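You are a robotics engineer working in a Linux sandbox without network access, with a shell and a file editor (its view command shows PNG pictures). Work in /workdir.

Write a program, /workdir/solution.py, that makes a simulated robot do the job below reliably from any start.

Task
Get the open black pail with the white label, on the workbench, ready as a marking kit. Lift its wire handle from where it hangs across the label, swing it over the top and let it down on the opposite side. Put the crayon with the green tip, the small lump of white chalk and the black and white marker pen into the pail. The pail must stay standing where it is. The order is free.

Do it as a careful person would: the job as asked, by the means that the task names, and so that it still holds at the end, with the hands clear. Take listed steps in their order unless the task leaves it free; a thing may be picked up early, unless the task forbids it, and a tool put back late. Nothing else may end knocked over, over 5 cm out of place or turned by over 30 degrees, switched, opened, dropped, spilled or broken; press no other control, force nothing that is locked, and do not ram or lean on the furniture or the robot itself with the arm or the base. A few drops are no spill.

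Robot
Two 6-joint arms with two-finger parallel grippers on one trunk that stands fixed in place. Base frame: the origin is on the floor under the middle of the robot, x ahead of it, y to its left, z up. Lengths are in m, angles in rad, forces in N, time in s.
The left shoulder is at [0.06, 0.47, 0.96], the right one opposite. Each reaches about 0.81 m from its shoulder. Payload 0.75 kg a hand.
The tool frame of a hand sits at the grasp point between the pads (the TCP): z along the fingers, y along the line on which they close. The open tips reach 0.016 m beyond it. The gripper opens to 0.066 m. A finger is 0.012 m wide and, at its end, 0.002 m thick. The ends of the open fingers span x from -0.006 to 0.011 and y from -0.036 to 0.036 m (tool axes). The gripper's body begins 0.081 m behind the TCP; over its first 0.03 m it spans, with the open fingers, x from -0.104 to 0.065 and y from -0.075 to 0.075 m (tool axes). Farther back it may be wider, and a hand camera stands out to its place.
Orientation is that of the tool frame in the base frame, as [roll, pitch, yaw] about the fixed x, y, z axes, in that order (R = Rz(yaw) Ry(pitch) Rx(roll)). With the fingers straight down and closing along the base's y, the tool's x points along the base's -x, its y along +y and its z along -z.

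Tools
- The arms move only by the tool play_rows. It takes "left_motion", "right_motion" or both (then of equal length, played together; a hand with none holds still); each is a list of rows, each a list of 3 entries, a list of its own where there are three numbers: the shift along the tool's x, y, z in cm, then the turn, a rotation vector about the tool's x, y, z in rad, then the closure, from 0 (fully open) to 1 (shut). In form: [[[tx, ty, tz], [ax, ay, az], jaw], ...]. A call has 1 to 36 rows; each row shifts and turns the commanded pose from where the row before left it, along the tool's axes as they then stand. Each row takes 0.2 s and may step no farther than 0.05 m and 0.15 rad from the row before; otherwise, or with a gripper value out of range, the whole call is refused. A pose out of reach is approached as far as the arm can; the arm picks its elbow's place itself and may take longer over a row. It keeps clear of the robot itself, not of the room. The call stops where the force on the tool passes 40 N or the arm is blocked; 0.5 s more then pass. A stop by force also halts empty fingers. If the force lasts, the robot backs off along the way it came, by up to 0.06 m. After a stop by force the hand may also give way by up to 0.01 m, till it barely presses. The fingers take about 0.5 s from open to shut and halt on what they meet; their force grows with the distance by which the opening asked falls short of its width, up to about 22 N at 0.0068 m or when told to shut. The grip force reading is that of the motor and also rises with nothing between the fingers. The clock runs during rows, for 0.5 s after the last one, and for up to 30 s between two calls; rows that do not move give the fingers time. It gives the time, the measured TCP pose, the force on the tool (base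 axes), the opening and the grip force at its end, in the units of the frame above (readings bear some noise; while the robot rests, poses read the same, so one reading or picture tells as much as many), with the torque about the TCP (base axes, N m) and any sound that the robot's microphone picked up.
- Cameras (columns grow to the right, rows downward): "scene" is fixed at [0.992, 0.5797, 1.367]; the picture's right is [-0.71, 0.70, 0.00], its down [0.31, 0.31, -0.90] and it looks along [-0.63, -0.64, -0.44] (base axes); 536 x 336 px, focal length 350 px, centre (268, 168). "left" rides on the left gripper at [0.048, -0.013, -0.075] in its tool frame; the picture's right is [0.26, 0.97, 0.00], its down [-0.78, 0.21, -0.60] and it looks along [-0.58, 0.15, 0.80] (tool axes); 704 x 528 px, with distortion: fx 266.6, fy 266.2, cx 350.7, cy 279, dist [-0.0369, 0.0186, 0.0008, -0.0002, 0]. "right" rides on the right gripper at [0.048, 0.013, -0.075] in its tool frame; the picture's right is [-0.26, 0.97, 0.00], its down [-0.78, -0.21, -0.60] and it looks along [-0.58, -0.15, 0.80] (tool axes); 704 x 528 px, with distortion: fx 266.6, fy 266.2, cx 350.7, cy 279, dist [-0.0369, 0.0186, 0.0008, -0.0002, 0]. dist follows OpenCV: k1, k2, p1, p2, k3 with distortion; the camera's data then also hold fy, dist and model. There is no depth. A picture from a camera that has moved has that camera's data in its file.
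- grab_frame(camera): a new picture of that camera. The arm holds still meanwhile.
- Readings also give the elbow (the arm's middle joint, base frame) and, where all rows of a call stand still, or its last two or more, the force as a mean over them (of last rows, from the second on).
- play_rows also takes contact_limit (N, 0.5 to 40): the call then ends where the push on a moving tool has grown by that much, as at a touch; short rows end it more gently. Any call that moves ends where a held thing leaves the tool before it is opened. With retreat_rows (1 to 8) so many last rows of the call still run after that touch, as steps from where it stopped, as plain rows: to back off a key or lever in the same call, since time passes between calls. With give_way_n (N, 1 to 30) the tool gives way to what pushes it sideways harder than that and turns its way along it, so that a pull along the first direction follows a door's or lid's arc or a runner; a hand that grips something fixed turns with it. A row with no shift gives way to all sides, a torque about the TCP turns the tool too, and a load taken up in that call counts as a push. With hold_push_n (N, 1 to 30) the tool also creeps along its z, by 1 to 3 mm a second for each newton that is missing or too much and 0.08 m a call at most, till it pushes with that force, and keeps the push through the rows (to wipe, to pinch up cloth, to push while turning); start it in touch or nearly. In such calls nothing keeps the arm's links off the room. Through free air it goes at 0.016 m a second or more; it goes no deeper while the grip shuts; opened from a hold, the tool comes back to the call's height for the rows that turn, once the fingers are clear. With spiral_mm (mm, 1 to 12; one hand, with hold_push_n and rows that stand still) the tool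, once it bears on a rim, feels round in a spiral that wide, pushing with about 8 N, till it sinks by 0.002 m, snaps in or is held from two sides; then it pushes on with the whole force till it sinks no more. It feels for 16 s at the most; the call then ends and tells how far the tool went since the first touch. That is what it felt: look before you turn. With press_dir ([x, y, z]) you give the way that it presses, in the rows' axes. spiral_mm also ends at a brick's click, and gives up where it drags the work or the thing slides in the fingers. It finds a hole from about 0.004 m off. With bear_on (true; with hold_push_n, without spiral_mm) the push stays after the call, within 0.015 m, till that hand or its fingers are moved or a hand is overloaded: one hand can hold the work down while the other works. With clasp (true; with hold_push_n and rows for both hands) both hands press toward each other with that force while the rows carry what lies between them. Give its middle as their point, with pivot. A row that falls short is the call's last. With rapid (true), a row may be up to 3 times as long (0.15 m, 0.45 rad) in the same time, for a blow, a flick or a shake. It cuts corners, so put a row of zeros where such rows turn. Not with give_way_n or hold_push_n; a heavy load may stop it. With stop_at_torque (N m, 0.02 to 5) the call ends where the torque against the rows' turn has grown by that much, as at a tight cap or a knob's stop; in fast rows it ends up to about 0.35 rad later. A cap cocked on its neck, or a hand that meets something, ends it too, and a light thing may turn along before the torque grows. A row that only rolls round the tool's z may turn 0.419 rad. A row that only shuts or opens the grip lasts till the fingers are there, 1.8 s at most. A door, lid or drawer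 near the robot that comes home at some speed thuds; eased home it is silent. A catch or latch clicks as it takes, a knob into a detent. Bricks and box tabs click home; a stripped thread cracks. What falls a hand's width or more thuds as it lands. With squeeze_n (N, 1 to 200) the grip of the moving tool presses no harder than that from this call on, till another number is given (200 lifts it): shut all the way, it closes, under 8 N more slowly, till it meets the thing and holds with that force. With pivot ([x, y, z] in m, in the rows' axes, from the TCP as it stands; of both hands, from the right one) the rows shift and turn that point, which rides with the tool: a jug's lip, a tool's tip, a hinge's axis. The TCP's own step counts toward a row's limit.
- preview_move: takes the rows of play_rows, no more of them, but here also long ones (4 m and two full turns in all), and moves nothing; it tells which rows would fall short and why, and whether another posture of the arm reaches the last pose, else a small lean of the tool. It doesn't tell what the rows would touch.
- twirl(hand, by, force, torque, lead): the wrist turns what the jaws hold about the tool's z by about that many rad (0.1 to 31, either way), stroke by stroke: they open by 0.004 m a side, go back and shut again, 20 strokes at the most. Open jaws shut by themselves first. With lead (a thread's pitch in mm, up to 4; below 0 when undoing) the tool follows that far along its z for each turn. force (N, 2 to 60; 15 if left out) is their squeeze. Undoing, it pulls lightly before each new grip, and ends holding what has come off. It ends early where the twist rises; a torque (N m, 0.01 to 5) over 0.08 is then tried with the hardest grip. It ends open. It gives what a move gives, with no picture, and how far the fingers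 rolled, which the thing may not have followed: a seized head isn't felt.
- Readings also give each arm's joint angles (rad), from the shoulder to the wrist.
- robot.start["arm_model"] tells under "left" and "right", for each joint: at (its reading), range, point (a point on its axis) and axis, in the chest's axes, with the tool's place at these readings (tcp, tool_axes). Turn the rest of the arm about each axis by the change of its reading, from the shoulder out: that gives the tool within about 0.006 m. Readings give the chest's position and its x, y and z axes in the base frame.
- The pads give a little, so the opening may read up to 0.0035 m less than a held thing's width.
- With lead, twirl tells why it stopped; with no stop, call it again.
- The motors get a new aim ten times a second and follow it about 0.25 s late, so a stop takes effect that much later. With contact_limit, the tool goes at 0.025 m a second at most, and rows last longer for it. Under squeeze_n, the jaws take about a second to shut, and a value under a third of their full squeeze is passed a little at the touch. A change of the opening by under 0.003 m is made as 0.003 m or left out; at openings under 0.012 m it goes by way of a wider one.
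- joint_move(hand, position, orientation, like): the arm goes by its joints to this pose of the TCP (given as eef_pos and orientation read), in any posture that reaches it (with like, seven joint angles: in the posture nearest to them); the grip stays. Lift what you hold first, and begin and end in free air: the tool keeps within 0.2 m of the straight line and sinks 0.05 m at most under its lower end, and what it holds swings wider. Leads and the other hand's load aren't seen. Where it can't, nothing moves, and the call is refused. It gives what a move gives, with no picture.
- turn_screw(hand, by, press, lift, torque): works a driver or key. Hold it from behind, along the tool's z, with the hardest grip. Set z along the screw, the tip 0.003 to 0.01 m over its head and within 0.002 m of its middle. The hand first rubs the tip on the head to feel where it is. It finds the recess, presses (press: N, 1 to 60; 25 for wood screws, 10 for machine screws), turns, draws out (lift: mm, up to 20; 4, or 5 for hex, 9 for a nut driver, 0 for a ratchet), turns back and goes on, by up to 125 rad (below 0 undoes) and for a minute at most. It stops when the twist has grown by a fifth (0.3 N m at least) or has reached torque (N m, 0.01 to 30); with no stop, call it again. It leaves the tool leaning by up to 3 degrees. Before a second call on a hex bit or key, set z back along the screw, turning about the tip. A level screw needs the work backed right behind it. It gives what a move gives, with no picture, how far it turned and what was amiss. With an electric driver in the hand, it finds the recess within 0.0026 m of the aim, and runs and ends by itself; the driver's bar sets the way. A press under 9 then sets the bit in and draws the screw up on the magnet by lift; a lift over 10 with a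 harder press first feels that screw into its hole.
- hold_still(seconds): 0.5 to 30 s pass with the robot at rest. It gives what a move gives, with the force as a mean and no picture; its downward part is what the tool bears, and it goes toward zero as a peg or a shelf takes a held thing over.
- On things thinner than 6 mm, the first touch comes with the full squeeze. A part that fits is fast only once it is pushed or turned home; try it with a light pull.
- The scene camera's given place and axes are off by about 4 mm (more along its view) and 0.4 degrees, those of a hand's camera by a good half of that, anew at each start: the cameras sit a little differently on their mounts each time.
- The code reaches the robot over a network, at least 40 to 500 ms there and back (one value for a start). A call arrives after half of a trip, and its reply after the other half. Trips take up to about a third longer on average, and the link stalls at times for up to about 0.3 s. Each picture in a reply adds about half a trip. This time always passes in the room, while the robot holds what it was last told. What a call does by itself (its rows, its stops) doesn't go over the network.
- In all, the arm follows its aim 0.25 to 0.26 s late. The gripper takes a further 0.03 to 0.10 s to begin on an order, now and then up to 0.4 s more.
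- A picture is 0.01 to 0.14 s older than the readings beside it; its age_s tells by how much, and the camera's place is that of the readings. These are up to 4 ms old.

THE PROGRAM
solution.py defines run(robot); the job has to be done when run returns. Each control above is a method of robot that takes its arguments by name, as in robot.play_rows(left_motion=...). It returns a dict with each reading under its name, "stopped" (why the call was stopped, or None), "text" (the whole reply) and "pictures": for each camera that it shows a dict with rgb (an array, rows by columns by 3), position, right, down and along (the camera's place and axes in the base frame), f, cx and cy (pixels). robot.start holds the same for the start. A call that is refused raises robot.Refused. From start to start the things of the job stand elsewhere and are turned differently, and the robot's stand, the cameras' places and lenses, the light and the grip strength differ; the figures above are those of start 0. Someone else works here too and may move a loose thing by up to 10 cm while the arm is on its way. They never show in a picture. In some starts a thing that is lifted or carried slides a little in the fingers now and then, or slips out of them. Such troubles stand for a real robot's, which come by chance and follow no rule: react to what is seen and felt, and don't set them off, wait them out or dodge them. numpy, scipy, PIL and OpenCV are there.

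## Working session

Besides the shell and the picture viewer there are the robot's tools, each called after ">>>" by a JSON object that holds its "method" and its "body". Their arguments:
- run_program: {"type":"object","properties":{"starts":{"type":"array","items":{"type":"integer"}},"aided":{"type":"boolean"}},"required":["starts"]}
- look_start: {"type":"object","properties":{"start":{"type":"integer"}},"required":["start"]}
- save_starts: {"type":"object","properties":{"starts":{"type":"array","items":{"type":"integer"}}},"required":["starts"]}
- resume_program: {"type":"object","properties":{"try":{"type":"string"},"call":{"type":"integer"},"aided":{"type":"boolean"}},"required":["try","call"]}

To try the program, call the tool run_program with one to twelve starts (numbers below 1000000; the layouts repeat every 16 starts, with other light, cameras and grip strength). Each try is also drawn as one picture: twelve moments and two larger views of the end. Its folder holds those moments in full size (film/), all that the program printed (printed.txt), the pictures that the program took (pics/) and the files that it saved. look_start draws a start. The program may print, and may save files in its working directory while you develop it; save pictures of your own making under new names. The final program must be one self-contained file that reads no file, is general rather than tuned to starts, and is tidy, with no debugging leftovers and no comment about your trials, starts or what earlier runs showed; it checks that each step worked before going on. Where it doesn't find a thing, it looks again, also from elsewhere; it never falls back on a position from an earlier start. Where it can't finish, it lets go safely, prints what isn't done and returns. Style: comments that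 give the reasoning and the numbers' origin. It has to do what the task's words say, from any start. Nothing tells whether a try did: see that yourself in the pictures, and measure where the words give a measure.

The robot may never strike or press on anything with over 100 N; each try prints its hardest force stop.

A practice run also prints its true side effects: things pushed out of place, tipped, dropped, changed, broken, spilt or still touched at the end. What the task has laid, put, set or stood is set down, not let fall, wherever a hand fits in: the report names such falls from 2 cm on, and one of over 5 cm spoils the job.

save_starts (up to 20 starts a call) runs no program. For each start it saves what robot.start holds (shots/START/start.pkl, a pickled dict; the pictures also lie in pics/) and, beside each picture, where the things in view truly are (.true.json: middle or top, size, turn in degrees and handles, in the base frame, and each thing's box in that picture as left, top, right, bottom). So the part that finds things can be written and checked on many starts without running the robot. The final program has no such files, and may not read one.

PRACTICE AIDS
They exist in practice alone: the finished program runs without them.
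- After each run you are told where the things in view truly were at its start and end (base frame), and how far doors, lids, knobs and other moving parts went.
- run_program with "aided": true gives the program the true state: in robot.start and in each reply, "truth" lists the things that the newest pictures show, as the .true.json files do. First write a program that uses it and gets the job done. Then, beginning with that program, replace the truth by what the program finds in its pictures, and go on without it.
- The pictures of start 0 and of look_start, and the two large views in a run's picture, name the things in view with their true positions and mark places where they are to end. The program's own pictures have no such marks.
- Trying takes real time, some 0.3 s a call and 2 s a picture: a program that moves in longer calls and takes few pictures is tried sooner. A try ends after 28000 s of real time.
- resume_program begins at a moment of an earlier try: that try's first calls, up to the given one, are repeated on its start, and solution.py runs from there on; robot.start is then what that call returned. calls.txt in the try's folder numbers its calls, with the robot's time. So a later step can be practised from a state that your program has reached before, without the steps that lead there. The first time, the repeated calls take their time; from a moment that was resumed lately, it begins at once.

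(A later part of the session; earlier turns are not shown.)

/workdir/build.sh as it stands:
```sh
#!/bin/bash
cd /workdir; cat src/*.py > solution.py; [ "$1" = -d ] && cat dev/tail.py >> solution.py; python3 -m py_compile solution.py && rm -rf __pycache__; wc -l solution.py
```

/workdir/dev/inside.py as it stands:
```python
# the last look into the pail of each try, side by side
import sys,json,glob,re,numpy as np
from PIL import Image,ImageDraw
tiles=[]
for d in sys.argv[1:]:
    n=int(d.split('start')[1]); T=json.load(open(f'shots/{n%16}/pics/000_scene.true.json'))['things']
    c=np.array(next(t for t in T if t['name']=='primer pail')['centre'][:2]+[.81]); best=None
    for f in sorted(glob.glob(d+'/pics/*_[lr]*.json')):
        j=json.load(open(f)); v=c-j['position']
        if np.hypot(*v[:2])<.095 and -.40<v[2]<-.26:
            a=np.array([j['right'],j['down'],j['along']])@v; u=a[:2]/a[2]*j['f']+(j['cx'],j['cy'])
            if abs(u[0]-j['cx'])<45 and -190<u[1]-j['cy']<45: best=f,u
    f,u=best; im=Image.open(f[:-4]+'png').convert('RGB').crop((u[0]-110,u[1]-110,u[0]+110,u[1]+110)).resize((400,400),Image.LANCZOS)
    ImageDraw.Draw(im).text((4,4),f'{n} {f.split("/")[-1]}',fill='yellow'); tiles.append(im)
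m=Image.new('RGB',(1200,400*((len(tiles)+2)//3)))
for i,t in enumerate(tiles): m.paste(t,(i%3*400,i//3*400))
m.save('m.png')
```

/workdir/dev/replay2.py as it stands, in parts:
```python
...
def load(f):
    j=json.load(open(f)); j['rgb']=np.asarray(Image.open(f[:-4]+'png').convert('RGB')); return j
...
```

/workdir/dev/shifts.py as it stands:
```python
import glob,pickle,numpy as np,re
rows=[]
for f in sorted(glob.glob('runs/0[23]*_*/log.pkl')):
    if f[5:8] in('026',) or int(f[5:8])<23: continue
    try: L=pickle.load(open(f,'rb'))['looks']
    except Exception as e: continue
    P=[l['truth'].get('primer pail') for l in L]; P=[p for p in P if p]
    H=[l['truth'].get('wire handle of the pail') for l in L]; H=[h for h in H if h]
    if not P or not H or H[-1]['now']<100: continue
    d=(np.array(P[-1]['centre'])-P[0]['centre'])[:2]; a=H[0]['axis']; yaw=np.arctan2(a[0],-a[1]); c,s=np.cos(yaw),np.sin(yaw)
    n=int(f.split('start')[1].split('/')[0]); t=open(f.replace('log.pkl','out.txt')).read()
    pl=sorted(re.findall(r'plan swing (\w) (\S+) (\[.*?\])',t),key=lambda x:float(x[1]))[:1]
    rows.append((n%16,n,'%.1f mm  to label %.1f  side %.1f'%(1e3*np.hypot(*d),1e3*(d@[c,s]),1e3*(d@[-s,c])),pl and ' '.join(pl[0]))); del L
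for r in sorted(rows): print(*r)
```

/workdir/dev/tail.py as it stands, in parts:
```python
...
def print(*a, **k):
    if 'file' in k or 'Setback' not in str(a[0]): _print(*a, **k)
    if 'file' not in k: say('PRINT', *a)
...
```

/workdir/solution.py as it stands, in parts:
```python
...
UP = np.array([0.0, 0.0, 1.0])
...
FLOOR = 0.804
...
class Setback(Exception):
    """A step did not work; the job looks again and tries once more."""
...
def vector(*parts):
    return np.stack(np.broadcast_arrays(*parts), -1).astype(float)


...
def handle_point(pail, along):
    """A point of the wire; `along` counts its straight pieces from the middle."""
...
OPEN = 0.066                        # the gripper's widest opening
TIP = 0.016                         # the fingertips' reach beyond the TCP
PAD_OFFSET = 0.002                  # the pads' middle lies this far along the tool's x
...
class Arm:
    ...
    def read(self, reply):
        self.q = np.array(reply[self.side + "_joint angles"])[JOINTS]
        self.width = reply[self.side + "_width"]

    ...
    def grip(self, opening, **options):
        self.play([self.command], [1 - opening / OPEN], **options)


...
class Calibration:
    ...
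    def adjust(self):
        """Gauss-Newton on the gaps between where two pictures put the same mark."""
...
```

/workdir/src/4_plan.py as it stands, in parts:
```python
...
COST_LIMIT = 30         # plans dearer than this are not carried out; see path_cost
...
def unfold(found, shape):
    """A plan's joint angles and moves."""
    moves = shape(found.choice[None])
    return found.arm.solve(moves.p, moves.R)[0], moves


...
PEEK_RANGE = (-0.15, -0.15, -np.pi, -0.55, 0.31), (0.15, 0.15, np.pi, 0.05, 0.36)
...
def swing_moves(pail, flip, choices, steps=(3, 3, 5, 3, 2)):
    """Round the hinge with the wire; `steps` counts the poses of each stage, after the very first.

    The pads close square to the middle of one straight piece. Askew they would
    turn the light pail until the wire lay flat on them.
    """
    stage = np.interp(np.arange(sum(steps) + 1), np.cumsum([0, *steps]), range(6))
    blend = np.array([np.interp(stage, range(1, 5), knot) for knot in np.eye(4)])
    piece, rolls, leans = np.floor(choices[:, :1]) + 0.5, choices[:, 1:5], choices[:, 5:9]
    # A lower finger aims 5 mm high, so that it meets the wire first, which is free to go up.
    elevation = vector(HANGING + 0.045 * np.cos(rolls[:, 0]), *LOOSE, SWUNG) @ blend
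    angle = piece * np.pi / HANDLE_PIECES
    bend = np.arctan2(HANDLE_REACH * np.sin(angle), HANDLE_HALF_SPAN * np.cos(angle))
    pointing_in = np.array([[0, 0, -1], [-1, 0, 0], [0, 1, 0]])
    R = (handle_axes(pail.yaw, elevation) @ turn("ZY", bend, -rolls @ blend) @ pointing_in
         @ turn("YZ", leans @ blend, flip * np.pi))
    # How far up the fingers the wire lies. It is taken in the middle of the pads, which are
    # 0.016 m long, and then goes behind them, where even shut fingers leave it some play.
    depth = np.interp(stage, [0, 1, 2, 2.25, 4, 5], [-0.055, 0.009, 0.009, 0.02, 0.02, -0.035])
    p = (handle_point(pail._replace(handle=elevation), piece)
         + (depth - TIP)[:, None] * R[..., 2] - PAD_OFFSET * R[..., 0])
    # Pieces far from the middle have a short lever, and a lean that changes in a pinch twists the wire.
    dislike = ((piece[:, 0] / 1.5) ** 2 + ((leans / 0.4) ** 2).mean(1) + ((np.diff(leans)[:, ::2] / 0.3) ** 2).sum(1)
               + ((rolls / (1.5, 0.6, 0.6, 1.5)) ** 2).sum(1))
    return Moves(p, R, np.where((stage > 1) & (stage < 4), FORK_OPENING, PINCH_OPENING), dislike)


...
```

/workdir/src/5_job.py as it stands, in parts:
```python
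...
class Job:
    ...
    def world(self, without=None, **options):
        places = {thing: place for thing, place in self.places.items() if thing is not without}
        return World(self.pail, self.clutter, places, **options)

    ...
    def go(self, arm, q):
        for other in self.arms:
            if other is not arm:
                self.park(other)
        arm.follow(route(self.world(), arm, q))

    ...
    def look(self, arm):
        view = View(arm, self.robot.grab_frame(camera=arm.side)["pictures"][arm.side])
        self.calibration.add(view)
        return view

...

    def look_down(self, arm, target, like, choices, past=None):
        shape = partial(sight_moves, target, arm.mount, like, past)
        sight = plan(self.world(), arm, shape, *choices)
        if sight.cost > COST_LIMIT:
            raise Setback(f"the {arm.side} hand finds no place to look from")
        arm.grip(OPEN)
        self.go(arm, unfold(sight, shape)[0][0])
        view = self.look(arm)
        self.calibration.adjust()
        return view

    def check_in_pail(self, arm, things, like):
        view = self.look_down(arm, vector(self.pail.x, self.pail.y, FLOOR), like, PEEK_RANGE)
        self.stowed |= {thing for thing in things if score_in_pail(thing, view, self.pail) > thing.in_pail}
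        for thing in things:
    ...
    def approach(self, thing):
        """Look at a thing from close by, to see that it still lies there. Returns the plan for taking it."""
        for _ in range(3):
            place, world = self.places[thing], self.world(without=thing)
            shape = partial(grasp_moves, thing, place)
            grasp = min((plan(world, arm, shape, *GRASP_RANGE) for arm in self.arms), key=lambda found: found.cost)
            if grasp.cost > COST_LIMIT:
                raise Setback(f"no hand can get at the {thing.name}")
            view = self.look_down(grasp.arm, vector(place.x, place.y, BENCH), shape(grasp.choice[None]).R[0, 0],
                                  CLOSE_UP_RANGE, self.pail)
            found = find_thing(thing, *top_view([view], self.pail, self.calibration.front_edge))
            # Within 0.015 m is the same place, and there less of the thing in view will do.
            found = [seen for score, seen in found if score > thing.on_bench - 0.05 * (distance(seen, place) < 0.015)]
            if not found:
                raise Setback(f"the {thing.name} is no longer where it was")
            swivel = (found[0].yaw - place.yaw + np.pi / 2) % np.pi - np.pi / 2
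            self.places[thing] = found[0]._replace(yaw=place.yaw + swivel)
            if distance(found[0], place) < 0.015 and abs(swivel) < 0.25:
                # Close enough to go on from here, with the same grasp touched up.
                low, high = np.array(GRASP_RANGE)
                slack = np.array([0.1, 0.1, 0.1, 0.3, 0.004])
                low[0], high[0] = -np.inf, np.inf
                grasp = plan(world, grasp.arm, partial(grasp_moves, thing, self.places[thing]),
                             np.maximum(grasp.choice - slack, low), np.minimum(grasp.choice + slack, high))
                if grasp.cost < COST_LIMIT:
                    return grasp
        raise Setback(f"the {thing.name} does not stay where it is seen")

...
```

```bash
cd /workdir && cp -r src dev/src_final_b && python3 - <<'E'
def sub(f,a,b):
    s=open(f).read(); assert s.count(a)==1,(f,a,s.count(a)); open(f,'w').write(s.replace(a,b))
sub('src/4_plan.py','''    p = (handle_point(pail._replace(handle=elevation), piece)
         + (depth - TIP)[:, None] * R[..., 2] - PAD_OFFSET * R[..., 0])
''','''    # Past the top a hand that runs low wedges the pail sideways, while one that runs high
    # only takes some of its weight. So there it aims high by its usual miss, 3 mm.
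    rise = np.interp(stage, [2, 3], [0, 0.003])
    p = (handle_point(pail._replace(handle=elevation), piece) + rise[:, None] * UP
         + (depth - TIP)[:, None] * R[..., 2] - PAD_OFFSET * R[..., 0])
''')
sub('src/5_job.py','''    def look_down(self, arm, target, like, choices, past=None):
        shape = partial(sight_moves, target, arm.mount, like, past)
        sight = plan(self.world(), arm, shape, *choices)
        if sight.cost > COST_LIMIT:
            raise Setback(f"the {arm.side} hand finds no place to look from")
        arm.grip(OPEN)
        self.go(arm, unfold(sight, shape)[0][0])
        view = self.look(arm)
        self.calibration.adjust()
        return view

    def check_in_pail(self, arm, things, like):
        view = self.look_down(arm, vector(self.pail.x, self.pail.y, FLOOR), like, PEEK_RANGE)
''','''    def look_down(self, arms, target, like, choices, past=None):
        """Look at a target with the first of these arms that can."""
        for arm in arms:
            shape = partial(sight_moves, target, arm.mount, like, past)
            sight = plan(self.world(), arm, shape, *choices)
            if sight.cost < COST_LIMIT:
                arm.grip(OPEN)
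                self.go(arm, unfold(sight, shape)[0][0])
                view = self.look(arm)
                self.calibration.adjust()
                return view
        raise Setback("there is no place to look from")

    def check_in_pail(self, arm, things, like):
        # An arm can reach into a far pail without getting its camera right above it; then the other looks.
        arms = sorted(self.arms, key=lambda other: other is not arm)
        view = self.look_down(arms, vector(self.pail.x, self.pail.y, FLOOR), like, PEEK_RANGE)
''')
sub('src/5_job.py','self.look_down(grasp.arm, vector(place.x','self.look_down([grasp.arm], vector(place.x')
E
grep -n "look_down" src/*.py; awk 'length>120' src/*.py | wc -l
cat > dev/exp_peek.py <<'E'

_plan0 = plan
def plan(world, arm, shape, *a, **k):
    r = _plan0(world, arm, shape, *a, **k)
    if arm.side == 'right' and shape.func is sight_moves and a[0] == PEEK_RANGE[0]: return r._replace(cost=999)
    if arm.side == 'right' and shape.func is swing_moves and r.cost < 25: return r._replace(cost=r.cost + 4)
    return r
E
./build.sh -d && cat dev/exp_peek.py >> solution.py
```

```text
src/5_job.py:102:    def look_down(self, arms, target, like, choices, past=None):
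src/5_job.py:118:        view = self.look_down(arms, vector(self.pail.x, self.pail.y, FLOOR), like, PEEK_RANGE)
src/5_job.py:134:            view = self.look_down([grasp.arm], vector(place.x, place.y, BENCH), shape(grasp.choice[None]).R[0, 0],
0
1425 solution.py
```

>>> {"method": "run_program", "body": {"starts": [207,49,44,54], "aided": true}}

```text
start 207: the program ran to its end; ended at 494 s after 188 calls; force stops 0; side effects: none; picture: runs/038_start207/film.png
truly, at the start (base frame, m): wire handle of the pail middle [0.47, 0.1, 0.919], turned to -0.0 degrees (shut 0.0, open 170.0); marking crayon middle [0.554, -0.215, 0.808], turned -168.0 degrees; primer pail middle [0.528, 0.076, 0.889], turned 4.0 degrees; lump of chalk middle [0.5, -0.319, 0.807], turned 57.0 degrees; marker pen middle [0.558, 0.2, 0.809], turned -171.0 degrees
truly, at the end (base frame, m): wire handle of the pail middle [0.58, 0.056, 0.99], turned to 170.0 degrees (shut 0.0, open 170.0); primer pail middle [0.528, 0.078, 0.889], turned 4.0 degrees; vice jaw middle [0.385, -0.7, 0.87], slid to -0.0 (shut 0.0, open 0.08); vice screw bar middle [0.31, -0.7, 0.846], turned to -0.0 degrees (shut 0.0, open 200.0)
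truly, parts that move: wire handle of the pail turns from 0 (shut) to 170 (open) degrees: -0 at the start, -0 to 170 on the way, 170 at the end; vice jaw slides from 0 (shut) to 80 (open) mm: -0 at the start, -0 to -0 on the way, -0 at the end; vice screw bar turns from 0 (shut) to 200 (open) degrees: -0 at the start, -0 to -0 on the way, -0 at the end; left bench drawer slides from 0 (shut) to 330 (open) mm: 0 at the start, 0 to 0 on the way, 0 at the end; right bench drawer slides from 0 (shut) to 330 (open) mm: 0 at the start, 0 to 0 on the way, 0 at the end

start 49: the program ran to its end; ended at 414 s after 142 calls; force stops 0; side effects: none; picture: runs/038_start49/film.png
truly, at the start (base frame, m): wire handle of the pail middle [0.387, 0.158, 0.919], turned to -0.0 degrees (shut 0.0, open 170.0); marking crayon middle [0.565, -0.264, 0.808], turned 78.0 degrees; primer pail middle [0.444, 0.131, 0.889], turned 1.0 degrees; lump of chalk middle [0.609, -0.062, 0.807], turned -75.0 degrees; marker pen middle [0.56, 0.377, 0.809], turned 110.0 degrees; vice jaw middle [0.385, -0.65, 0.87], slid to -0.0 (shut 0.0, open 0.08); vice screw bar middle [0.31, -0.65, 0.846], turned to -0.0 degrees (shut 0.0, open 200.0)
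truly, at the end (base frame, m): wire handle of the pail middle [0.494, 0.107, 0.99], turned to 170.0 degrees (shut 0.0, open 170.0); marking crayon middle [0.441, 0.1, 0.813], turned 55.0 degrees; primer pail middle [0.443, 0.131, 0.889], turned 1.0 degrees; marker pen middle [0.437, 0.135, 0.825], turned 86.0 degrees; vice jaw middle [0.385, -0.65, 0.87], slid to -0.0 (shut 0.0, open 0.08); vice screw bar middle [0.31, -0.65, 0.846], turned to -0.0 degrees (shut 0.0, open 200.0)
truly, parts that move: wire handle of the pail turns from 0 (shut) to 170 (open) degrees: -0 at the start, -0 to 170 on the way, 170 at the end; vice jaw slides from 0 (shut) to 80 (open) mm: -0 at the start, -0 to -0 on the way, -0 at the end; vice screw bar turns from 0 (shut) to 200 (open) degrees: -0 at the start, -0 to -0 on the way, -0 at the end; left bench drawer slides from 0 (shut) to 330 (open) mm: 0 at the start, 0 to 0 on the way, 0 at the end; right bench drawer slides from 0 (shut) to 330 (open) mm: 0 at the start, 0 to 0 on the way, 0 at the end

start 44: the program ran to its end; ended at 479 s after 184 calls; force stops 0; side effects: none; picture: runs/038_start44/film.png
truly, at the start (base frame, m): wire handle of the pail middle [0.372, 0.1, 0.919], turned to -0.0 degrees (shut 0.0, open 170.0); marking crayon middle [0.441, -0.292, 0.808], turned -61.0 degrees; primer pail middle [0.434, 0.093, 0.889], turned 20.0 degrees; lump of chalk middle [0.541, -0.081, 0.807], turned -22.0 degrees; marker pen middle [0.503, 0.323, 0.809], turned 162.0 degrees
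truly, at the end (base frame, m): wire handle of the pail middle [0.489, 0.088, 0.99], turned to 170.0 degrees (shut 0.0, open 170.0); primer pail middle [0.433, 0.094, 0.889], turned 21.0 degrees; vice jaw middle [0.335, -0.7, 0.87], slid to -0.0 (shut 0.0, open 0.08); vice screw bar middle [0.26, -0.7, 0.846], turned to -0.0 degrees (shut 0.0, open 200.0)
truly, parts that move: wire handle of the pail turns from 0 (shut) to 170 (open) degrees: -0 at the start, -0 to 170 on the way, 170 at the end; vice jaw slides from 0 (shut) to 80 (open) mm: -0 at the start, -0 to -0 on the way, -0 at the end; vice screw bar turns from 0 (shut) to 200 (open) degrees: -0 at the start, -0 to -0 on the way, -0 at the end; left bench drawer slides from 0 (shut) to 330 (open) mm: 0 at the start, 0 to 0 on the way, 0 at the end; right bench drawer slides from 0 (shut) to 330 (open) mm: 0 at the start, 0 to 0 on the way, 0 at the end

start 54: the program ran to its end; ended at 438 s after 184 calls; force stops 0; side effects: none; picture: runs/038_start54/film.png
truly, at the start (base frame, m): wire handle of the pail middle [0.43, 0.102, 0.919], turned to -0.0 degrees (shut 0.0, open 170.0); marking crayon middle [0.471, -0.272, 0.808], turned -99.0 degrees; primer pail middle [0.393, 0.052, 0.889], turned -100.0 degrees; lump of chalk middle [0.307, -0.156, 0.807], turned -60.0 degrees; marker pen middle [0.369, 0.348, 0.809], turned -118.0 degrees; vice jaw middle [0.285, -0.7, 0.87], slid to -0.0 (shut 0.0, open 0.08); vice screw bar middle [0.21, -0.7, 0.846], turned to -0.0 degrees (shut 0.0, open 200.0)
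truly, at the end (base frame, m): wire handle of the pail middle [0.358, 0.005, 0.99], turned to 170.0 degrees (shut 0.0, open 170.0); primer pail middle [0.391, 0.05, 0.889], turned -100.0 degrees; M8 nut middle [0.572, 0.497, 0.857], turned -7.0 degrees; vice jaw middle [0.285, -0.7, 0.87], slid to -0.0 (shut 0.0, open 0.08); M8 nut middle [0.576, 0.317, 0.857], turned 8.0 degrees; M8 nut middle [0.589, 0.349, 0.826], turned 8.0 degrees; short strap of the bolted bracket middle [0.638, 0.491, 0.826], turned -7.0 degrees; bolted bracket middle [0.647, 0.494, 0.832], turned -7.0 degrees; long strap of the bolted bracket middle [0.645, 0.498, 0.832], turned -7.0 degrees
truly, parts that move: wire handle of the pail turns from 0 (shut) to 170 (open) degrees: -0 at the start, -0 to 170 on the way, 170 at the end; vice jaw slides from 0 (shut) to 80 (open) mm: -0 at the start, -0 to -0 on the way, -0 at the end; vice screw bar turns from 0 (shut) to 200 (open) degrees: -0 at the start, -0 to -0 on the way, -0 at the end; left bench drawer slides from 0 (shut) to 330 (open) mm: 0 at the start, 0 to 0 on the way, 0 at the end; right bench drawer slides from 0 (shut) to 330 (open) mm: 0 at the start, 0 to 0 on the way, 0 at the end
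```

```bash
cd /workdir && cp dev/final_b.py solution.py; python3 dev/sum.py runs/038_* | cut -c1-220; python3 dev/shifts.py | grep -E " (207|49|44|54) "
```

```text
== 038_start207 494 real 526 s peak 442 MB
  rim 0.58 one 0.34 0.34 0.20 0.20 0.38 0.38 | wire 10/-26:0.45 10/-26:0.49 10/144:0.21 10/-26:0.46 10/144:0.14 11/-26:0.49 11/144:0.14 1/-26:0.32 10/-26:0.03 10/144:0.52 | inpail 0.93 1.00 0.90
  things low [0.85, 0.85, 0.88, 0.89] false [0.54, 0.61] grips 0.0228 0.0003 0.0160 0.0173 0.0037 0.0000 | plans drr8.2 drr7.7 grl5.9 grl6.3 drl5.5 drr7.6 swl7.0 swl6.9 swr9.9 swr7.3
   146 PRINT Setback: the crayon is not between the fingers.
== 038_start44 479 real 504 s peak 440 MB
  rim 0.55 one 0.20 0.19 0.22 0.22 0.28 0.28 | wire 10/-26:0.48 10/-26:0.46 10/144:0.11 10/-26:0.49 10/144:0.16 11/-26:0.54 11/144:0.16 1/-26:0.47 10/-26:0.05 10/144:0.51 | inpail 0.97 0.91 0.83 0.85 0.94
  things low [0.62, 0.62, 0.81, 0.87] false [0.5, 0.71] grips 0.0236 0.0175 0.0160 0.0031 0.0000 | plans drr6.6 drr7.0 drl6.3 swl6.6 swr7.9 swr4.1
  miss [('swing', '-0.5  1.1 -6.5')]
   202 PRINT Setback: the marker pen does not show in the pail.
   288 PRINT Setback: the marker pen does not show in the pail.
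== 038_start49 414 real 435 s peak 427 MB
  rim 0.56 one 0.34 0.34 0.37 0.37 0.23 0.23 | wire 10/-26:0.48 10/-26:0.48 10/144:0.13 11/-26:0.54 11/144:0.13 1/-26:0.46 10/-26:0.04 10/144:0.50 | inpail 0.97 0.74 0.91
  things low [0.62, 0.62, 0.85, 0.87] false [0.55, 0.59] grips 0.0217 0.0175 0.0160 0.0034 0.0000 | plans grr6.4 grr7.3 drr6.9 drr7.3 drl6.2 swl6.2 swr9.2 swr6.9
  miss [('retrace', ' 0.1 -0.5  6.4')]
== 038_start54 438 real 483 s peak 451 MB
  rim 0.57 one 0.28 0.28 0.29 0.29 0.29 0.29 | wire 10/-26:0.36 10/-26:0.34 10/144:0.12 10/-26:0.39 10/144:0.13 11/-26:0.43 11/144:0.13 1/-26:0.34 10/-26:0.15 10/144:0.52 | inpail 0.89 0.99 0.84
  things low [0.61, 0.66, 0.85, 0.86] false [0.54, 0.57] grips 0.0000 0.0174 0.0162 0.0223 0.0035 0.0000 | plans drr5.9 drr5.5 drl6.3 grl6.1 drr5.7 swl4.7
   80 PRINT Setback: the chalk is not between the fingers.
1 49 1.0 mm  to label 0.9  side 0.4 l 3.3 [ 0.73  0.6   0.02 -0.54 -1.43  0.5   0.42 -0.1  -0.11]
1 49 5.8 mm  to label 5.8  side -0.6 l 3.5 [ 0.76  0.6  -0.08 -0.56 -1.44  0.52  0.48  0.09  0.06]
6 54 2.8 mm  to label -2.8  side 0.4 l 1.0 [ 0.82  0.75  0.05 -0.08 -0.53 -0.09 -0.1   0.3   0.33]
6 54 7.1 mm  to label 6.2  side 3.4 l 1.0 [ 0.85  0.76  0.1   0.07 -0.3  -0.03  0.    0.33  0.37]
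12 44 1.4 mm  to label 1.1  side -0.9 l 2.8 [ 0.15  0.67 -0.06 -0.57 -1.45  0.1   0.1  -0.33 -0.34]
12 44 5.4 mm  to label 2.5  side -4.7 l 2.9 [ 0.67  0.67  0.12 -0.37 -1.34  0.09  0.04 -0.61 -0.58]
15 207 2.0 mm  to label 0.8  side -1.8 l 6.9 [-0.87  1.2   0.29 -0.88 -1.84  0.1   0.11 -0.31 -0.3 ]
```

```bash
cd /workdir; grep -E " thing |inpail|PRINT|survey" runs/038_start44/out.txt | cut -c1-170; python3 - <<'E'
import pickle
for n in (207,49,44,54):
    L=pickle.load(open(f'runs/038_start{n}/log.pkl','rb'))['looks']
    print(n,[(l['side'][0],l['caller'][-3]) for l in L if 'look_down' in l['caller']])
E
sed -n '/^def find_thing/,/^def find_clutter/p' src/3_see.py; sed -n '/^def score_in_pail/,/^def /p' src/3_see.py
```

```text
   57 thing chalk [(0.81, [-1.0, -1.0]), (0.71, [200.0, -425.0]), (0.49, [70.0, 8.0])] dyaw 1
   57 thing crayon [(0.88, [-0.0, 2.0]), (0.3, [347.0, 438.0]), (0.23, [81.0, 608.0])] dyaw 2
   57 thing marker [(0.88, [-2.0, 1.0]), (0.88, [-2.0, 1.0]), (0.49, [109.0, 353.0])] dyaw -1
   57 survey edge 0.324 [5, 5] [-0.2  0.8 -0.4 -0.2  2.2 -2.2] [ 0.7  0.2 -1.1 -1.6  1.7  2.8] [-1.9  0.7  2.3] [ 1.   2.4 -1.2] call 25
   69 thing chalk [(0.87, [-1.0, -0.0]), (0.33, [75.0, -139.0]), (0.28, [178.0, -245.0])] dyaw -1
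  109 inpail chalk 0.97
  122 thing crayon [(0.95, [-1.0, 3.0]), (0.21, [0.0, 0.0]), (0.14, [-41.0, 320.0])] dyaw 0
  162 inpail crayon 0.91
  172 thing marker [(0.62, [-3.0, 1.0]), (0.62, [-3.0, 1.0]), (0.36, [363.0, 66.0])] dyaw 0
  202 inpail marker 0.83
  202 PRINT Setback: the marker pen does not show in the pail.
  273 thing chalk [(0.49, [121.0, -152.0]), (0.45, [237.0, -426.0]), (0.45, [271.0, 316.0])] dyaw 19
  273 thing crayon [(0.28, [-13.0, -764.0]), (0.22, [257.0, -448.0]), (0.22, [341.0, 41.0])] dyaw 43
  273 thing marker [(0.47, [170.0, 561.0]), (0.4, [213.0, 574.0]), (0.38, [238.0, -462.0])] dyaw -83
  273 survey edge 0.324 [15, 14] [-0.2  0.7 -0.4 -0.2  2.2 -2.2] [ 0.7  0.2 -1.1 -1.5  1.7  2.8] [-1.7  0.7  1.9] [ 1.3  2.6 -1.2] call 110
  288 inpail marker 0.85
  288 PRINT Setback: the marker pen does not show in the pail.
  362 thing chalk [(0.5, [123.0, -150.0]), (0.49, [123.0, 69.0]), (0.45, [289.0, 64.0])] dyaw 16
  362 thing crayon [(0.33, [-22.0, -749.0]), (0.24, [257.0, -449.0]), (0.22, [341.0, 42.0])] dyaw 26
  362 thing marker [(0.47, [171.0, 561.0]), (0.39, [444.0, 533.0]), (0.39, [351.0, 551.0])] dyaw -84
  362 survey edge 0.324 [21, 19] [-0.2  0.8 -0.4 -0.2  2.3 -2.2] [ 0.7  0.2 -1.2 -1.6  1.7  2.8] [-1.6  0.7  2.1] [ 1.3  2.5 -1.6] call 144
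  375 inpail marker 0.94
  472 thing chalk [(0.5, [133.0, -132.0]), (0.46, [123.0, -153.0]), (0.46, [126.0, 67.0])] dyaw -41
  472 thing crayon [(0.32, [-20.0, -750.0]), (0.26, [343.0, 41.0]), (0.21, [195.0, 250.0])] dyaw 25
  472 thing marker [(0.42, [170.0, 557.0]), (0.39, [446.0, 533.0]), (0.37, [428.0, 422.0])] dyaw -82
  472 survey edge 0.324 [27, 24] [-0.2  0.8 -0.4 -0.2  2.2 -2.2] [ 0.7  0.2 -1.2 -1.6  1.7  2.8] [-1.6  0.7  2. ] [ 1.3  2.6 -1.6] call 183
207 [('r', 'approach'), ('l', 'check_in_pail'), ('r', 'approach'), ('l', 'approach'), ('l', 'check_in_pail'), ('r', 'approach'), ('l', 'check_in_pail')]
49 [('r', 'approach'), ('l', 'check_in_pail'), ('r', 'approach'), ('l', 'check_in_pail'), ('l', 'approach'), ('l', 'check_in_pail')]
44 [('r', 'approach'), ('l', 'check_in_pail'), ('r', 'approach'), ('l', 'check_in_pail'), ('l', 'approach'), ('l', 'check_in_pail'), ('l', 'check_in_pail'), ('l', 'check_in_pail')]
54 [('r', 'approach'), ('r', 'approach'), ('l', 'check_in_pail'), ('l', 'approach'), ('l', 'check_in_pail'), ('r', 'approach'), ('l', 'check_in_pail')]
def find_thing(thing, colours, known):
    """Candidate places with their scores, the best first."""
    def cost(places, _=None):
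        contrasts, in_view = side_contrasts(thing, colours, known, places)
        # The weakest side tells a thing from the end of something longer; the mean centres it.
        # A hidden side counts 0.4: less than a true one, more than a false one.
        return -(np.where(in_view, contrasts, 0.4).min(0) + (contrasts * in_view).mean(0)) / 2

    part = thing.parts[0]
    channel = colours[..., part.channel]
    # Only the 40 plainest blobs of about the things' width (6 to 24 mm) are looked into.
    blobs = known * (blur(channel, 3) - blur(channel, 12))
    peaks = np.argwhere((blobs == cv2.dilate(blobs, np.ones((15, 15)))) & (blobs > 0.05))
    peaks = peaks[np.argsort(-blobs[tuple(peaks.T)])[:40]]
    # A peak lies somewhere along the thing's first part, and the thing may point any way.
    along, yaw = np.meshgrid(np.arange(part.start + 0.008, part.end - 0.004, 0.005), np.arange(48) * np.pi / 24)
    offsets = (vector(0, 0, yaw) - along[..., None] * heading(yaw)).reshape(-1, 3)
    rough = []
    for peak in peaks:
        tries = np.r_[MAP_CORNER + CELL * peak, 0] + offsets
        costs = cost(tries)
        rough.append((costs.min(), *tries[costs.argmin()]))
    found, slack = [], np.array([0.008, 0.008, 0.2])
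    for _, *start in sorted(rough)[:4]:
        place, misfit = search(cost, start - slack, start + slack, 100, [start])
        found.append((-misfit, Place(*place)))
    return sorted(found, reverse=True)


def find_clutter(colours, places):
def score_in_pail(thing, view, pail):
    """How well a thing's first part shows on the pail's floor, whose grey hides the others.

    A stretch of a larger pale thing could pass for a smaller one, but not the other way round.
    """
    grid = bench_grid(FLOOR + 0.012)
    known = view.sees(grid) & (length(grid[..., :2] - pail[:2]) < RIM_RADIUS)
    if not known.any():
        return 0
    colours = view.at(view.colours, grid)
    # On the dark floor the crayon's tip is pale too, and would make it as long as the pen's barrel.
    colours[..., PALE] -= 2 * np.maximum(colours[..., GREEN] - np.median(colours[known, GREEN]), 0)
    found = find_thing(thing._replace(parts=thing.parts[:1]), colours, np.float32(known))
    return found[0][0] if found else 0
```

```bash
cd /workdir && ./build.sh && cp solution.py dev/final_c.py && md5sum solution.py && diff dev/final_b.py solution.py | grep -c '^[<>]' && tail -4 solution.py
```

```text
1358 solution.py
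1dde089f6a6a2c3da14cfe5c2cd9c1d4  solution.py
33


def run(robot):
    Job(robot).run()
```

>>> {"method": "run_program", "body": {"starts": [304,305,306,307,308,309]}}

```text
start 304: the program ran to its end; ended at 447 s after 183 calls; force stops 0; side effects: none; picture: runs/039_start304/film.png
truly, at the start (base frame, m): wire handle of the pail middle [0.494, 0.018, 0.919], turned to -0.0 degrees (shut 0.0, open 170.0); marking crayon middle [0.663, -0.221, 0.808], turned 81.0 degrees; primer pail middle [0.522, 0.074, 0.889], turned 90.0 degrees; lump of chalk middle [0.461, -0.313, 0.807], turned -55.0 degrees; marker pen middle [0.478, 0.253, 0.809], turned 131.0 degrees
truly, at the end (base frame, m): wire handle of the pail middle [0.547, 0.123, 0.99], turned to 170.0 degrees (shut 0.0, open 170.0); primer pail middle [0.522, 0.072, 0.889], turned 90.0 degrees; vice jaw middle [0.435, -0.7, 0.87], slid to -0.0 (shut 0.0, open 0.08); vice screw bar middle [0.36, -0.7, 0.846], turned to -0.0 degrees (shut 0.0, open 200.0)
truly, parts that move: wire handle of the pail turns from 0 (shut) to 170 (open) degrees: -0 at the start, -0 to 170 on the way, 170 at the end; vice jaw slides from 0 (shut) to 80 (open) mm: -0 at the start, -0 to -0 on the way, -0 at the end; vice screw bar turns from 0 (shut) to 200 (open) degrees: -0 at the start, -0 to -0 on the way, -0 at the end; left bench drawer slides from 0 (shut) to 330 (open) mm: 0 at the start, 0 to 0 on the way, 0 at the end; right bench drawer slides from 0 (shut) to 330 (open) mm: 0 at the start, 0 to 0 on the way, 0 at the end
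Setback: the right arm stopped in row 10 (right hand): the held thing left the tool; the commanded pose is now the measured one.

start 305: the program ran to its end; ended at 370 s after 143 calls; force stops 0; side effects: none; picture: runs/039_start305/film.png
truly, at the start (base frame, m): wire handle of the pail middle [0.387, 0.158, 0.919], turned to -0.0 degrees (shut 0.0, open 170.0); marking crayon middle [0.565, -0.264, 0.808], turned 78.0 degrees; primer pail middle [0.444, 0.131, 0.889], turned 1.0 degrees; lump of chalk middle [0.609, -0.062, 0.807], turned -75.0 degrees; marker pen middle [0.56, 0.377, 0.809], turned 110.0 degrees
truly, at the end (base frame, m): wire handle of the pail middle [0.493, 0.111, 0.99], turned to 170.0 degrees (shut 0.0, open 170.0); marking crayon middle [0.439, 0.145, 0.82], turned 169.0 degrees; primer pail middle [0.441, 0.134, 0.889], turned 3.0 degrees; lump of chalk middle [0.466, 0.118, 0.811], turned -122.0 degrees; marker pen middle [0.417, 0.127, 0.827], turned -71.0 degrees; vice jaw middle [0.385, -0.65, 0.87], slid to -0.0 (shut 0.0, open 0.08); vice screw bar middle [0.31, -0.65, 0.846], turned to -0.0 degrees (shut 0.0, open 200.0)
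truly, parts that move: wire handle of the pail turns from 0 (shut) to 170 (open) degrees: -0 at the start, -0 to 170 on the way, 170 at the end; vice jaw slides from 0 (shut) to 80 (open) mm: -0 at the start, -0 to -0 on the way, -0 at the end; vice screw bar turns from 0 (shut) to 200 (open) degrees: -0 at the start, -0 to -0 on the way, -0 at the end; left bench drawer slides from 0 (shut) to 330 (open) mm: 0 at the start, 0 to 0 on the way, 0 at the end; right bench drawer slides from 0 (shut) to 330 (open) mm: 0 at the start, 0 to 0 on the way, 0 at the end

start 306: the program ran to its end; ended at 354 s after 147 calls; force stops 0; side effects: none; picture: runs/039_start306/film.png
truly, at the start (base frame, m): wire handle of the pail middle [0.412, 0.022, 0.919], turned to -0.0 degrees (shut 0.0, open 170.0); marking crayon middle [0.532, -0.122, 0.808], turned 1.0 degrees; primer pail middle [0.47, 0.045, 0.889], turned 48.0 degrees; lump of chalk middle [0.504, -0.181, 0.807], turned -137.0 degrees; marker pen middle [0.54, 0.29, 0.809], turned 8.0 degrees; vice jaw middle [0.385, -0.7, 0.87], slid to -0.0 (shut 0.0, open 0.08); vice screw bar middle [0.31, -0.7, 0.846], turned to -0.0 degrees (shut 0.0, open 200.0)
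truly, at the end (base frame, m): wire handle of the pail middle [0.522, 0.066, 0.99], turned to 170.0 degrees (shut 0.0, open 170.0); primer pail middle [0.469, 0.045, 0.889], turned 49.0 degrees; vice jaw middle [0.385, -0.7, 0.87], slid to -0.0 (shut 0.0, open 0.08); vice screw bar middle [0.31, -0.7, 0.846], turned to -0.0 degrees (shut 0.0, open 200.0)
truly, parts that move: wire handle of the pail turns from 0 (shut) to 170 (open) degrees: -0 at the start, -0 to 170 on the way, 170 at the end; vice jaw slides from 0 (shut) to 80 (open) mm: -0 at the start, -0 to -0 on the way, -0 at the end; vice screw bar turns from 0 (shut) to 200 (open) degrees: -0 at the start, -0 to -0 on the way, -0 at the end; left bench drawer slides from 0 (shut) to 330 (open) mm: 0 at the start, 0 to 0 on the way, 0 at the end; right bench drawer slides from 0 (shut) to 330 (open) mm: 0 at the start, 0 to 0 on the way, 0 at the end

start 307: the program ran to its end; ended at 382 s after 144 calls; force stops 0; side effects: none; picture: runs/039_start307/film.png
truly, at the start (base frame, m): wire handle of the pail middle [0.409, 0.036, 0.919], turned to -0.0 degrees (shut 0.0, open 170.0); marking crayon middle [0.578, -0.256, 0.808], turned -169.0 degrees; primer pail middle [0.457, -0.004, 0.889], turned -13.0 degrees; lump of chalk middle [0.595, -0.172, 0.807], turned -139.0 degrees; marker pen middle [0.58, 0.36, 0.809], turned 137.0 degrees
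truly, at the end (base frame, m): wire handle of the pail middle [0.502, -0.041, 0.99], turned to 170.0 degrees (shut 0.0, open 170.0); primer pail middle [0.458, -0.005, 0.889], turned -12.0 degrees; vice jaw middle [0.385, -0.65, 0.87], slid to -0.0 (shut 0.0, open 0.08); vice screw bar middle [0.31, -0.65, 0.846], turned to -0.0 degrees (shut 0.0, open 200.0); M8 nut middle [0.676, 0.367, 0.857], turned 8.0 degrees
truly, parts that move: wire handle of the pail turns from 0 (shut) to 170 (open) degrees: -0 at the start, -0 to 170 on the way, 170 at the end; vice jaw slides from 0 (shut) to 80 (open) mm: -0 at the start, -0 to -0 on the way, -0 at the end; vice screw bar turns from 0 (shut) to 200 (open) degrees: -0 at the start, -0 to -0 on the way, -0 at the end; left bench drawer slides from 0 (shut) to 330 (open) mm: 0 at the start, 0 to 0 on the way, 0 at the end; right bench drawer slides from 0 (shut) to 330 (open) mm: 0 at the start, 0 to 0 on the way, 0 at the end

start 308: the program ran to its end; ended at 486 s after 186 calls; force stops 0; side effects: none; picture: runs/039_start308/film.png
truly, at the start (base frame, m): wire handle of the pail middle [0.5, 0.038, 0.919], turned to -0.0 degrees (shut 0.0, open 170.0); marking crayon middle [0.498, -0.152, 0.808], turned -39.0 degrees; primer pail middle [0.441, 0.06, 0.889], turned -174.0 degrees; lump of chalk middle [0.365, -0.259, 0.807], turned 170.0 degrees; marker pen middle [0.505, 0.382, 0.809], turned -164.0 degrees; vice jaw middle [0.335, -0.65, 0.87], slid to -0.0 (shut 0.0, open 0.08); vice screw bar middle [0.26, -0.65, 0.846], turned to -0.0 degrees (shut 0.0, open 200.0)
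truly, at the end (base frame, m): wire handle of the pail middle [0.387, 0.081, 0.99], turned to 170.0 degrees (shut 0.0, open 170.0); primer pail middle [0.44, 0.062, 0.889], turned -173.0 degrees; vice jaw middle [0.335, -0.65, 0.87], slid to -0.0 (shut 0.0, open 0.08); vice screw bar middle [0.26, -0.65, 0.846], turned to -0.0 degrees (shut 0.0, open 200.0); M8 nut middle [0.639, 0.399, 0.826], turned 8.0 degrees; M8 nut middle [0.626, 0.676, 0.857], turned 9.0 degrees
truly, parts that move: wire handle of the pail turns from 0 (shut) to 170 (open) degrees: -0 at the start, -0 to 170 on the way, 170 at the end; vice jaw slides from 0 (shut) to 80 (open) mm: -0 at the start, -0 to -0 on the way, -0 at the end; vice screw bar turns from 0 (shut) to 200 (open) degrees: -0 at the start, -0 to -0 on the way, -0 at the end; left bench drawer slides from 0 (shut) to 330 (open) mm: 0 at the start, 0 to 0 on the way, 0 at the end; right bench drawer slides from 0 (shut) to 330 (open) mm: 0 at the start, 0 to 0 on the way, 0 at the end
Setback: the chalk is not between the fingers.

start 309: the program ran to its end; ended at 493 s after 185 calls; force stops 0; side effects: none; picture: runs/039_start309/film.png
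truly, at the start (base frame, m): wire handle of the pail middle [0.388, 0.021, 0.919], turned to -0.0 degrees (shut 0.0, open 170.0); marking crayon middle [0.524, -0.307, 0.808], turned 162.0 degrees; primer pail middle [0.416, -0.035, 0.889], turned -36.0 degrees; lump of chalk middle [0.386, -0.301, 0.807], turned 169.0 degrees; marker pen middle [0.472, 0.318, 0.809], turned 92.0 degrees; M8 nut middle [0.626, -0.137, 0.857], turned 4.0 degrees; M8 nut middle [0.622, 0.447, 0.857], turned -7.0 degrees
truly, at the end (base frame, m): wire handle of the pail middle [0.44, -0.085, 0.99], turned to 170.0 degrees (shut 0.0, open 170.0); primer pail middle [0.415, -0.035, 0.889], turned -37.0 degrees; vice jaw middle [0.335, -0.75, 0.87], slid to -0.0 (shut 0.0, open 0.08); vice screw bar middle [0.26, -0.75, 0.846], turned to -0.0 degrees (shut 0.0, open 200.0); M8 nut middle [0.626, 0.267, 0.857], turned 8.0 degrees
truly, parts that move: wire handle of the pail turns from 0 (shut) to 170 (open) degrees: -0 at the start, -0 to 170 on the way, 170 at the end; vice jaw slides from 0 (shut) to 80 (open) mm: -0 at the start, -0 to -0 on the way, -0 at the end; vice screw bar turns from 0 (shut) to 200 (open) degrees: -0 at the start, -0 to -0 on the way, -0 at the end; left bench drawer slides from 0 (shut) to 330 (open) mm: 0 at the start, 0 to 0 on the way, 0 at the end; right bench drawer slides from 0 (shut) to 330 (open) mm: 0 at the start, 0 to 0 on the way, 0 at the end
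Setback: the crayon is not between the fingers.
```

```bash
cd /workdir && python3 dev/inside.py runs/039_*
```

```text
(no output)
```

View /workdir/m.png

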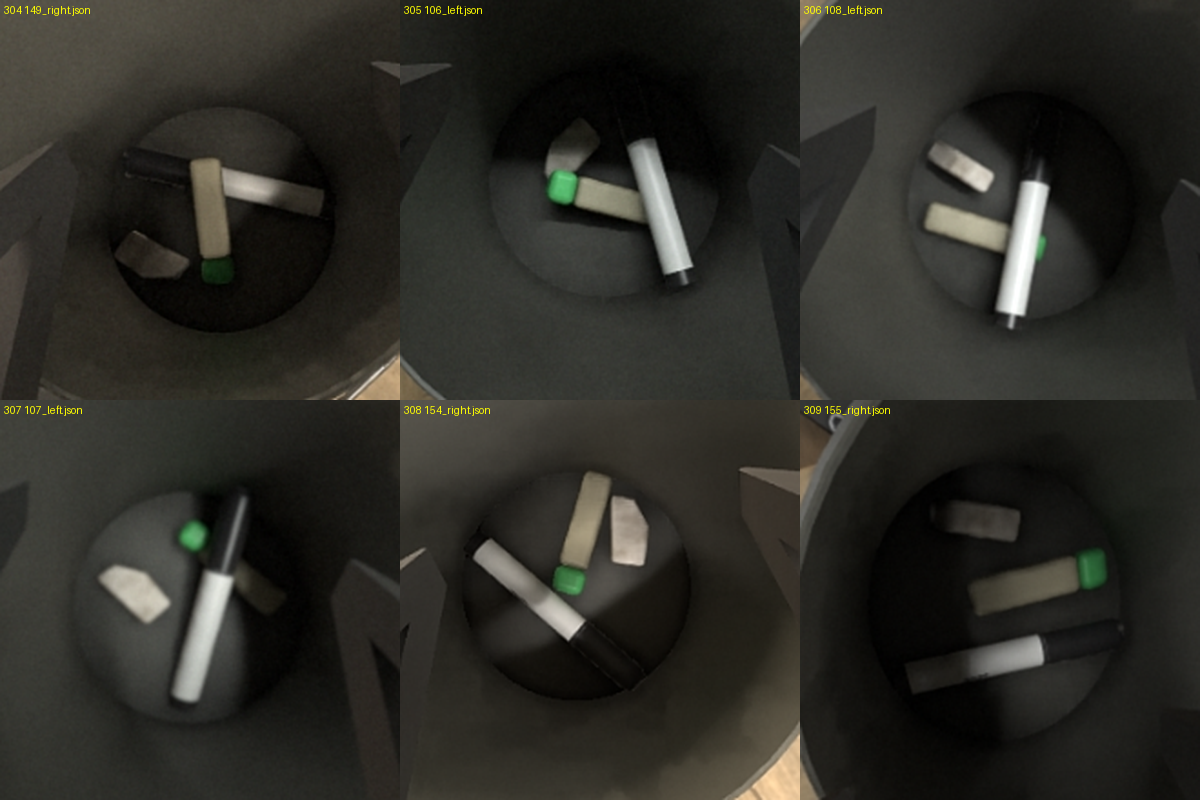

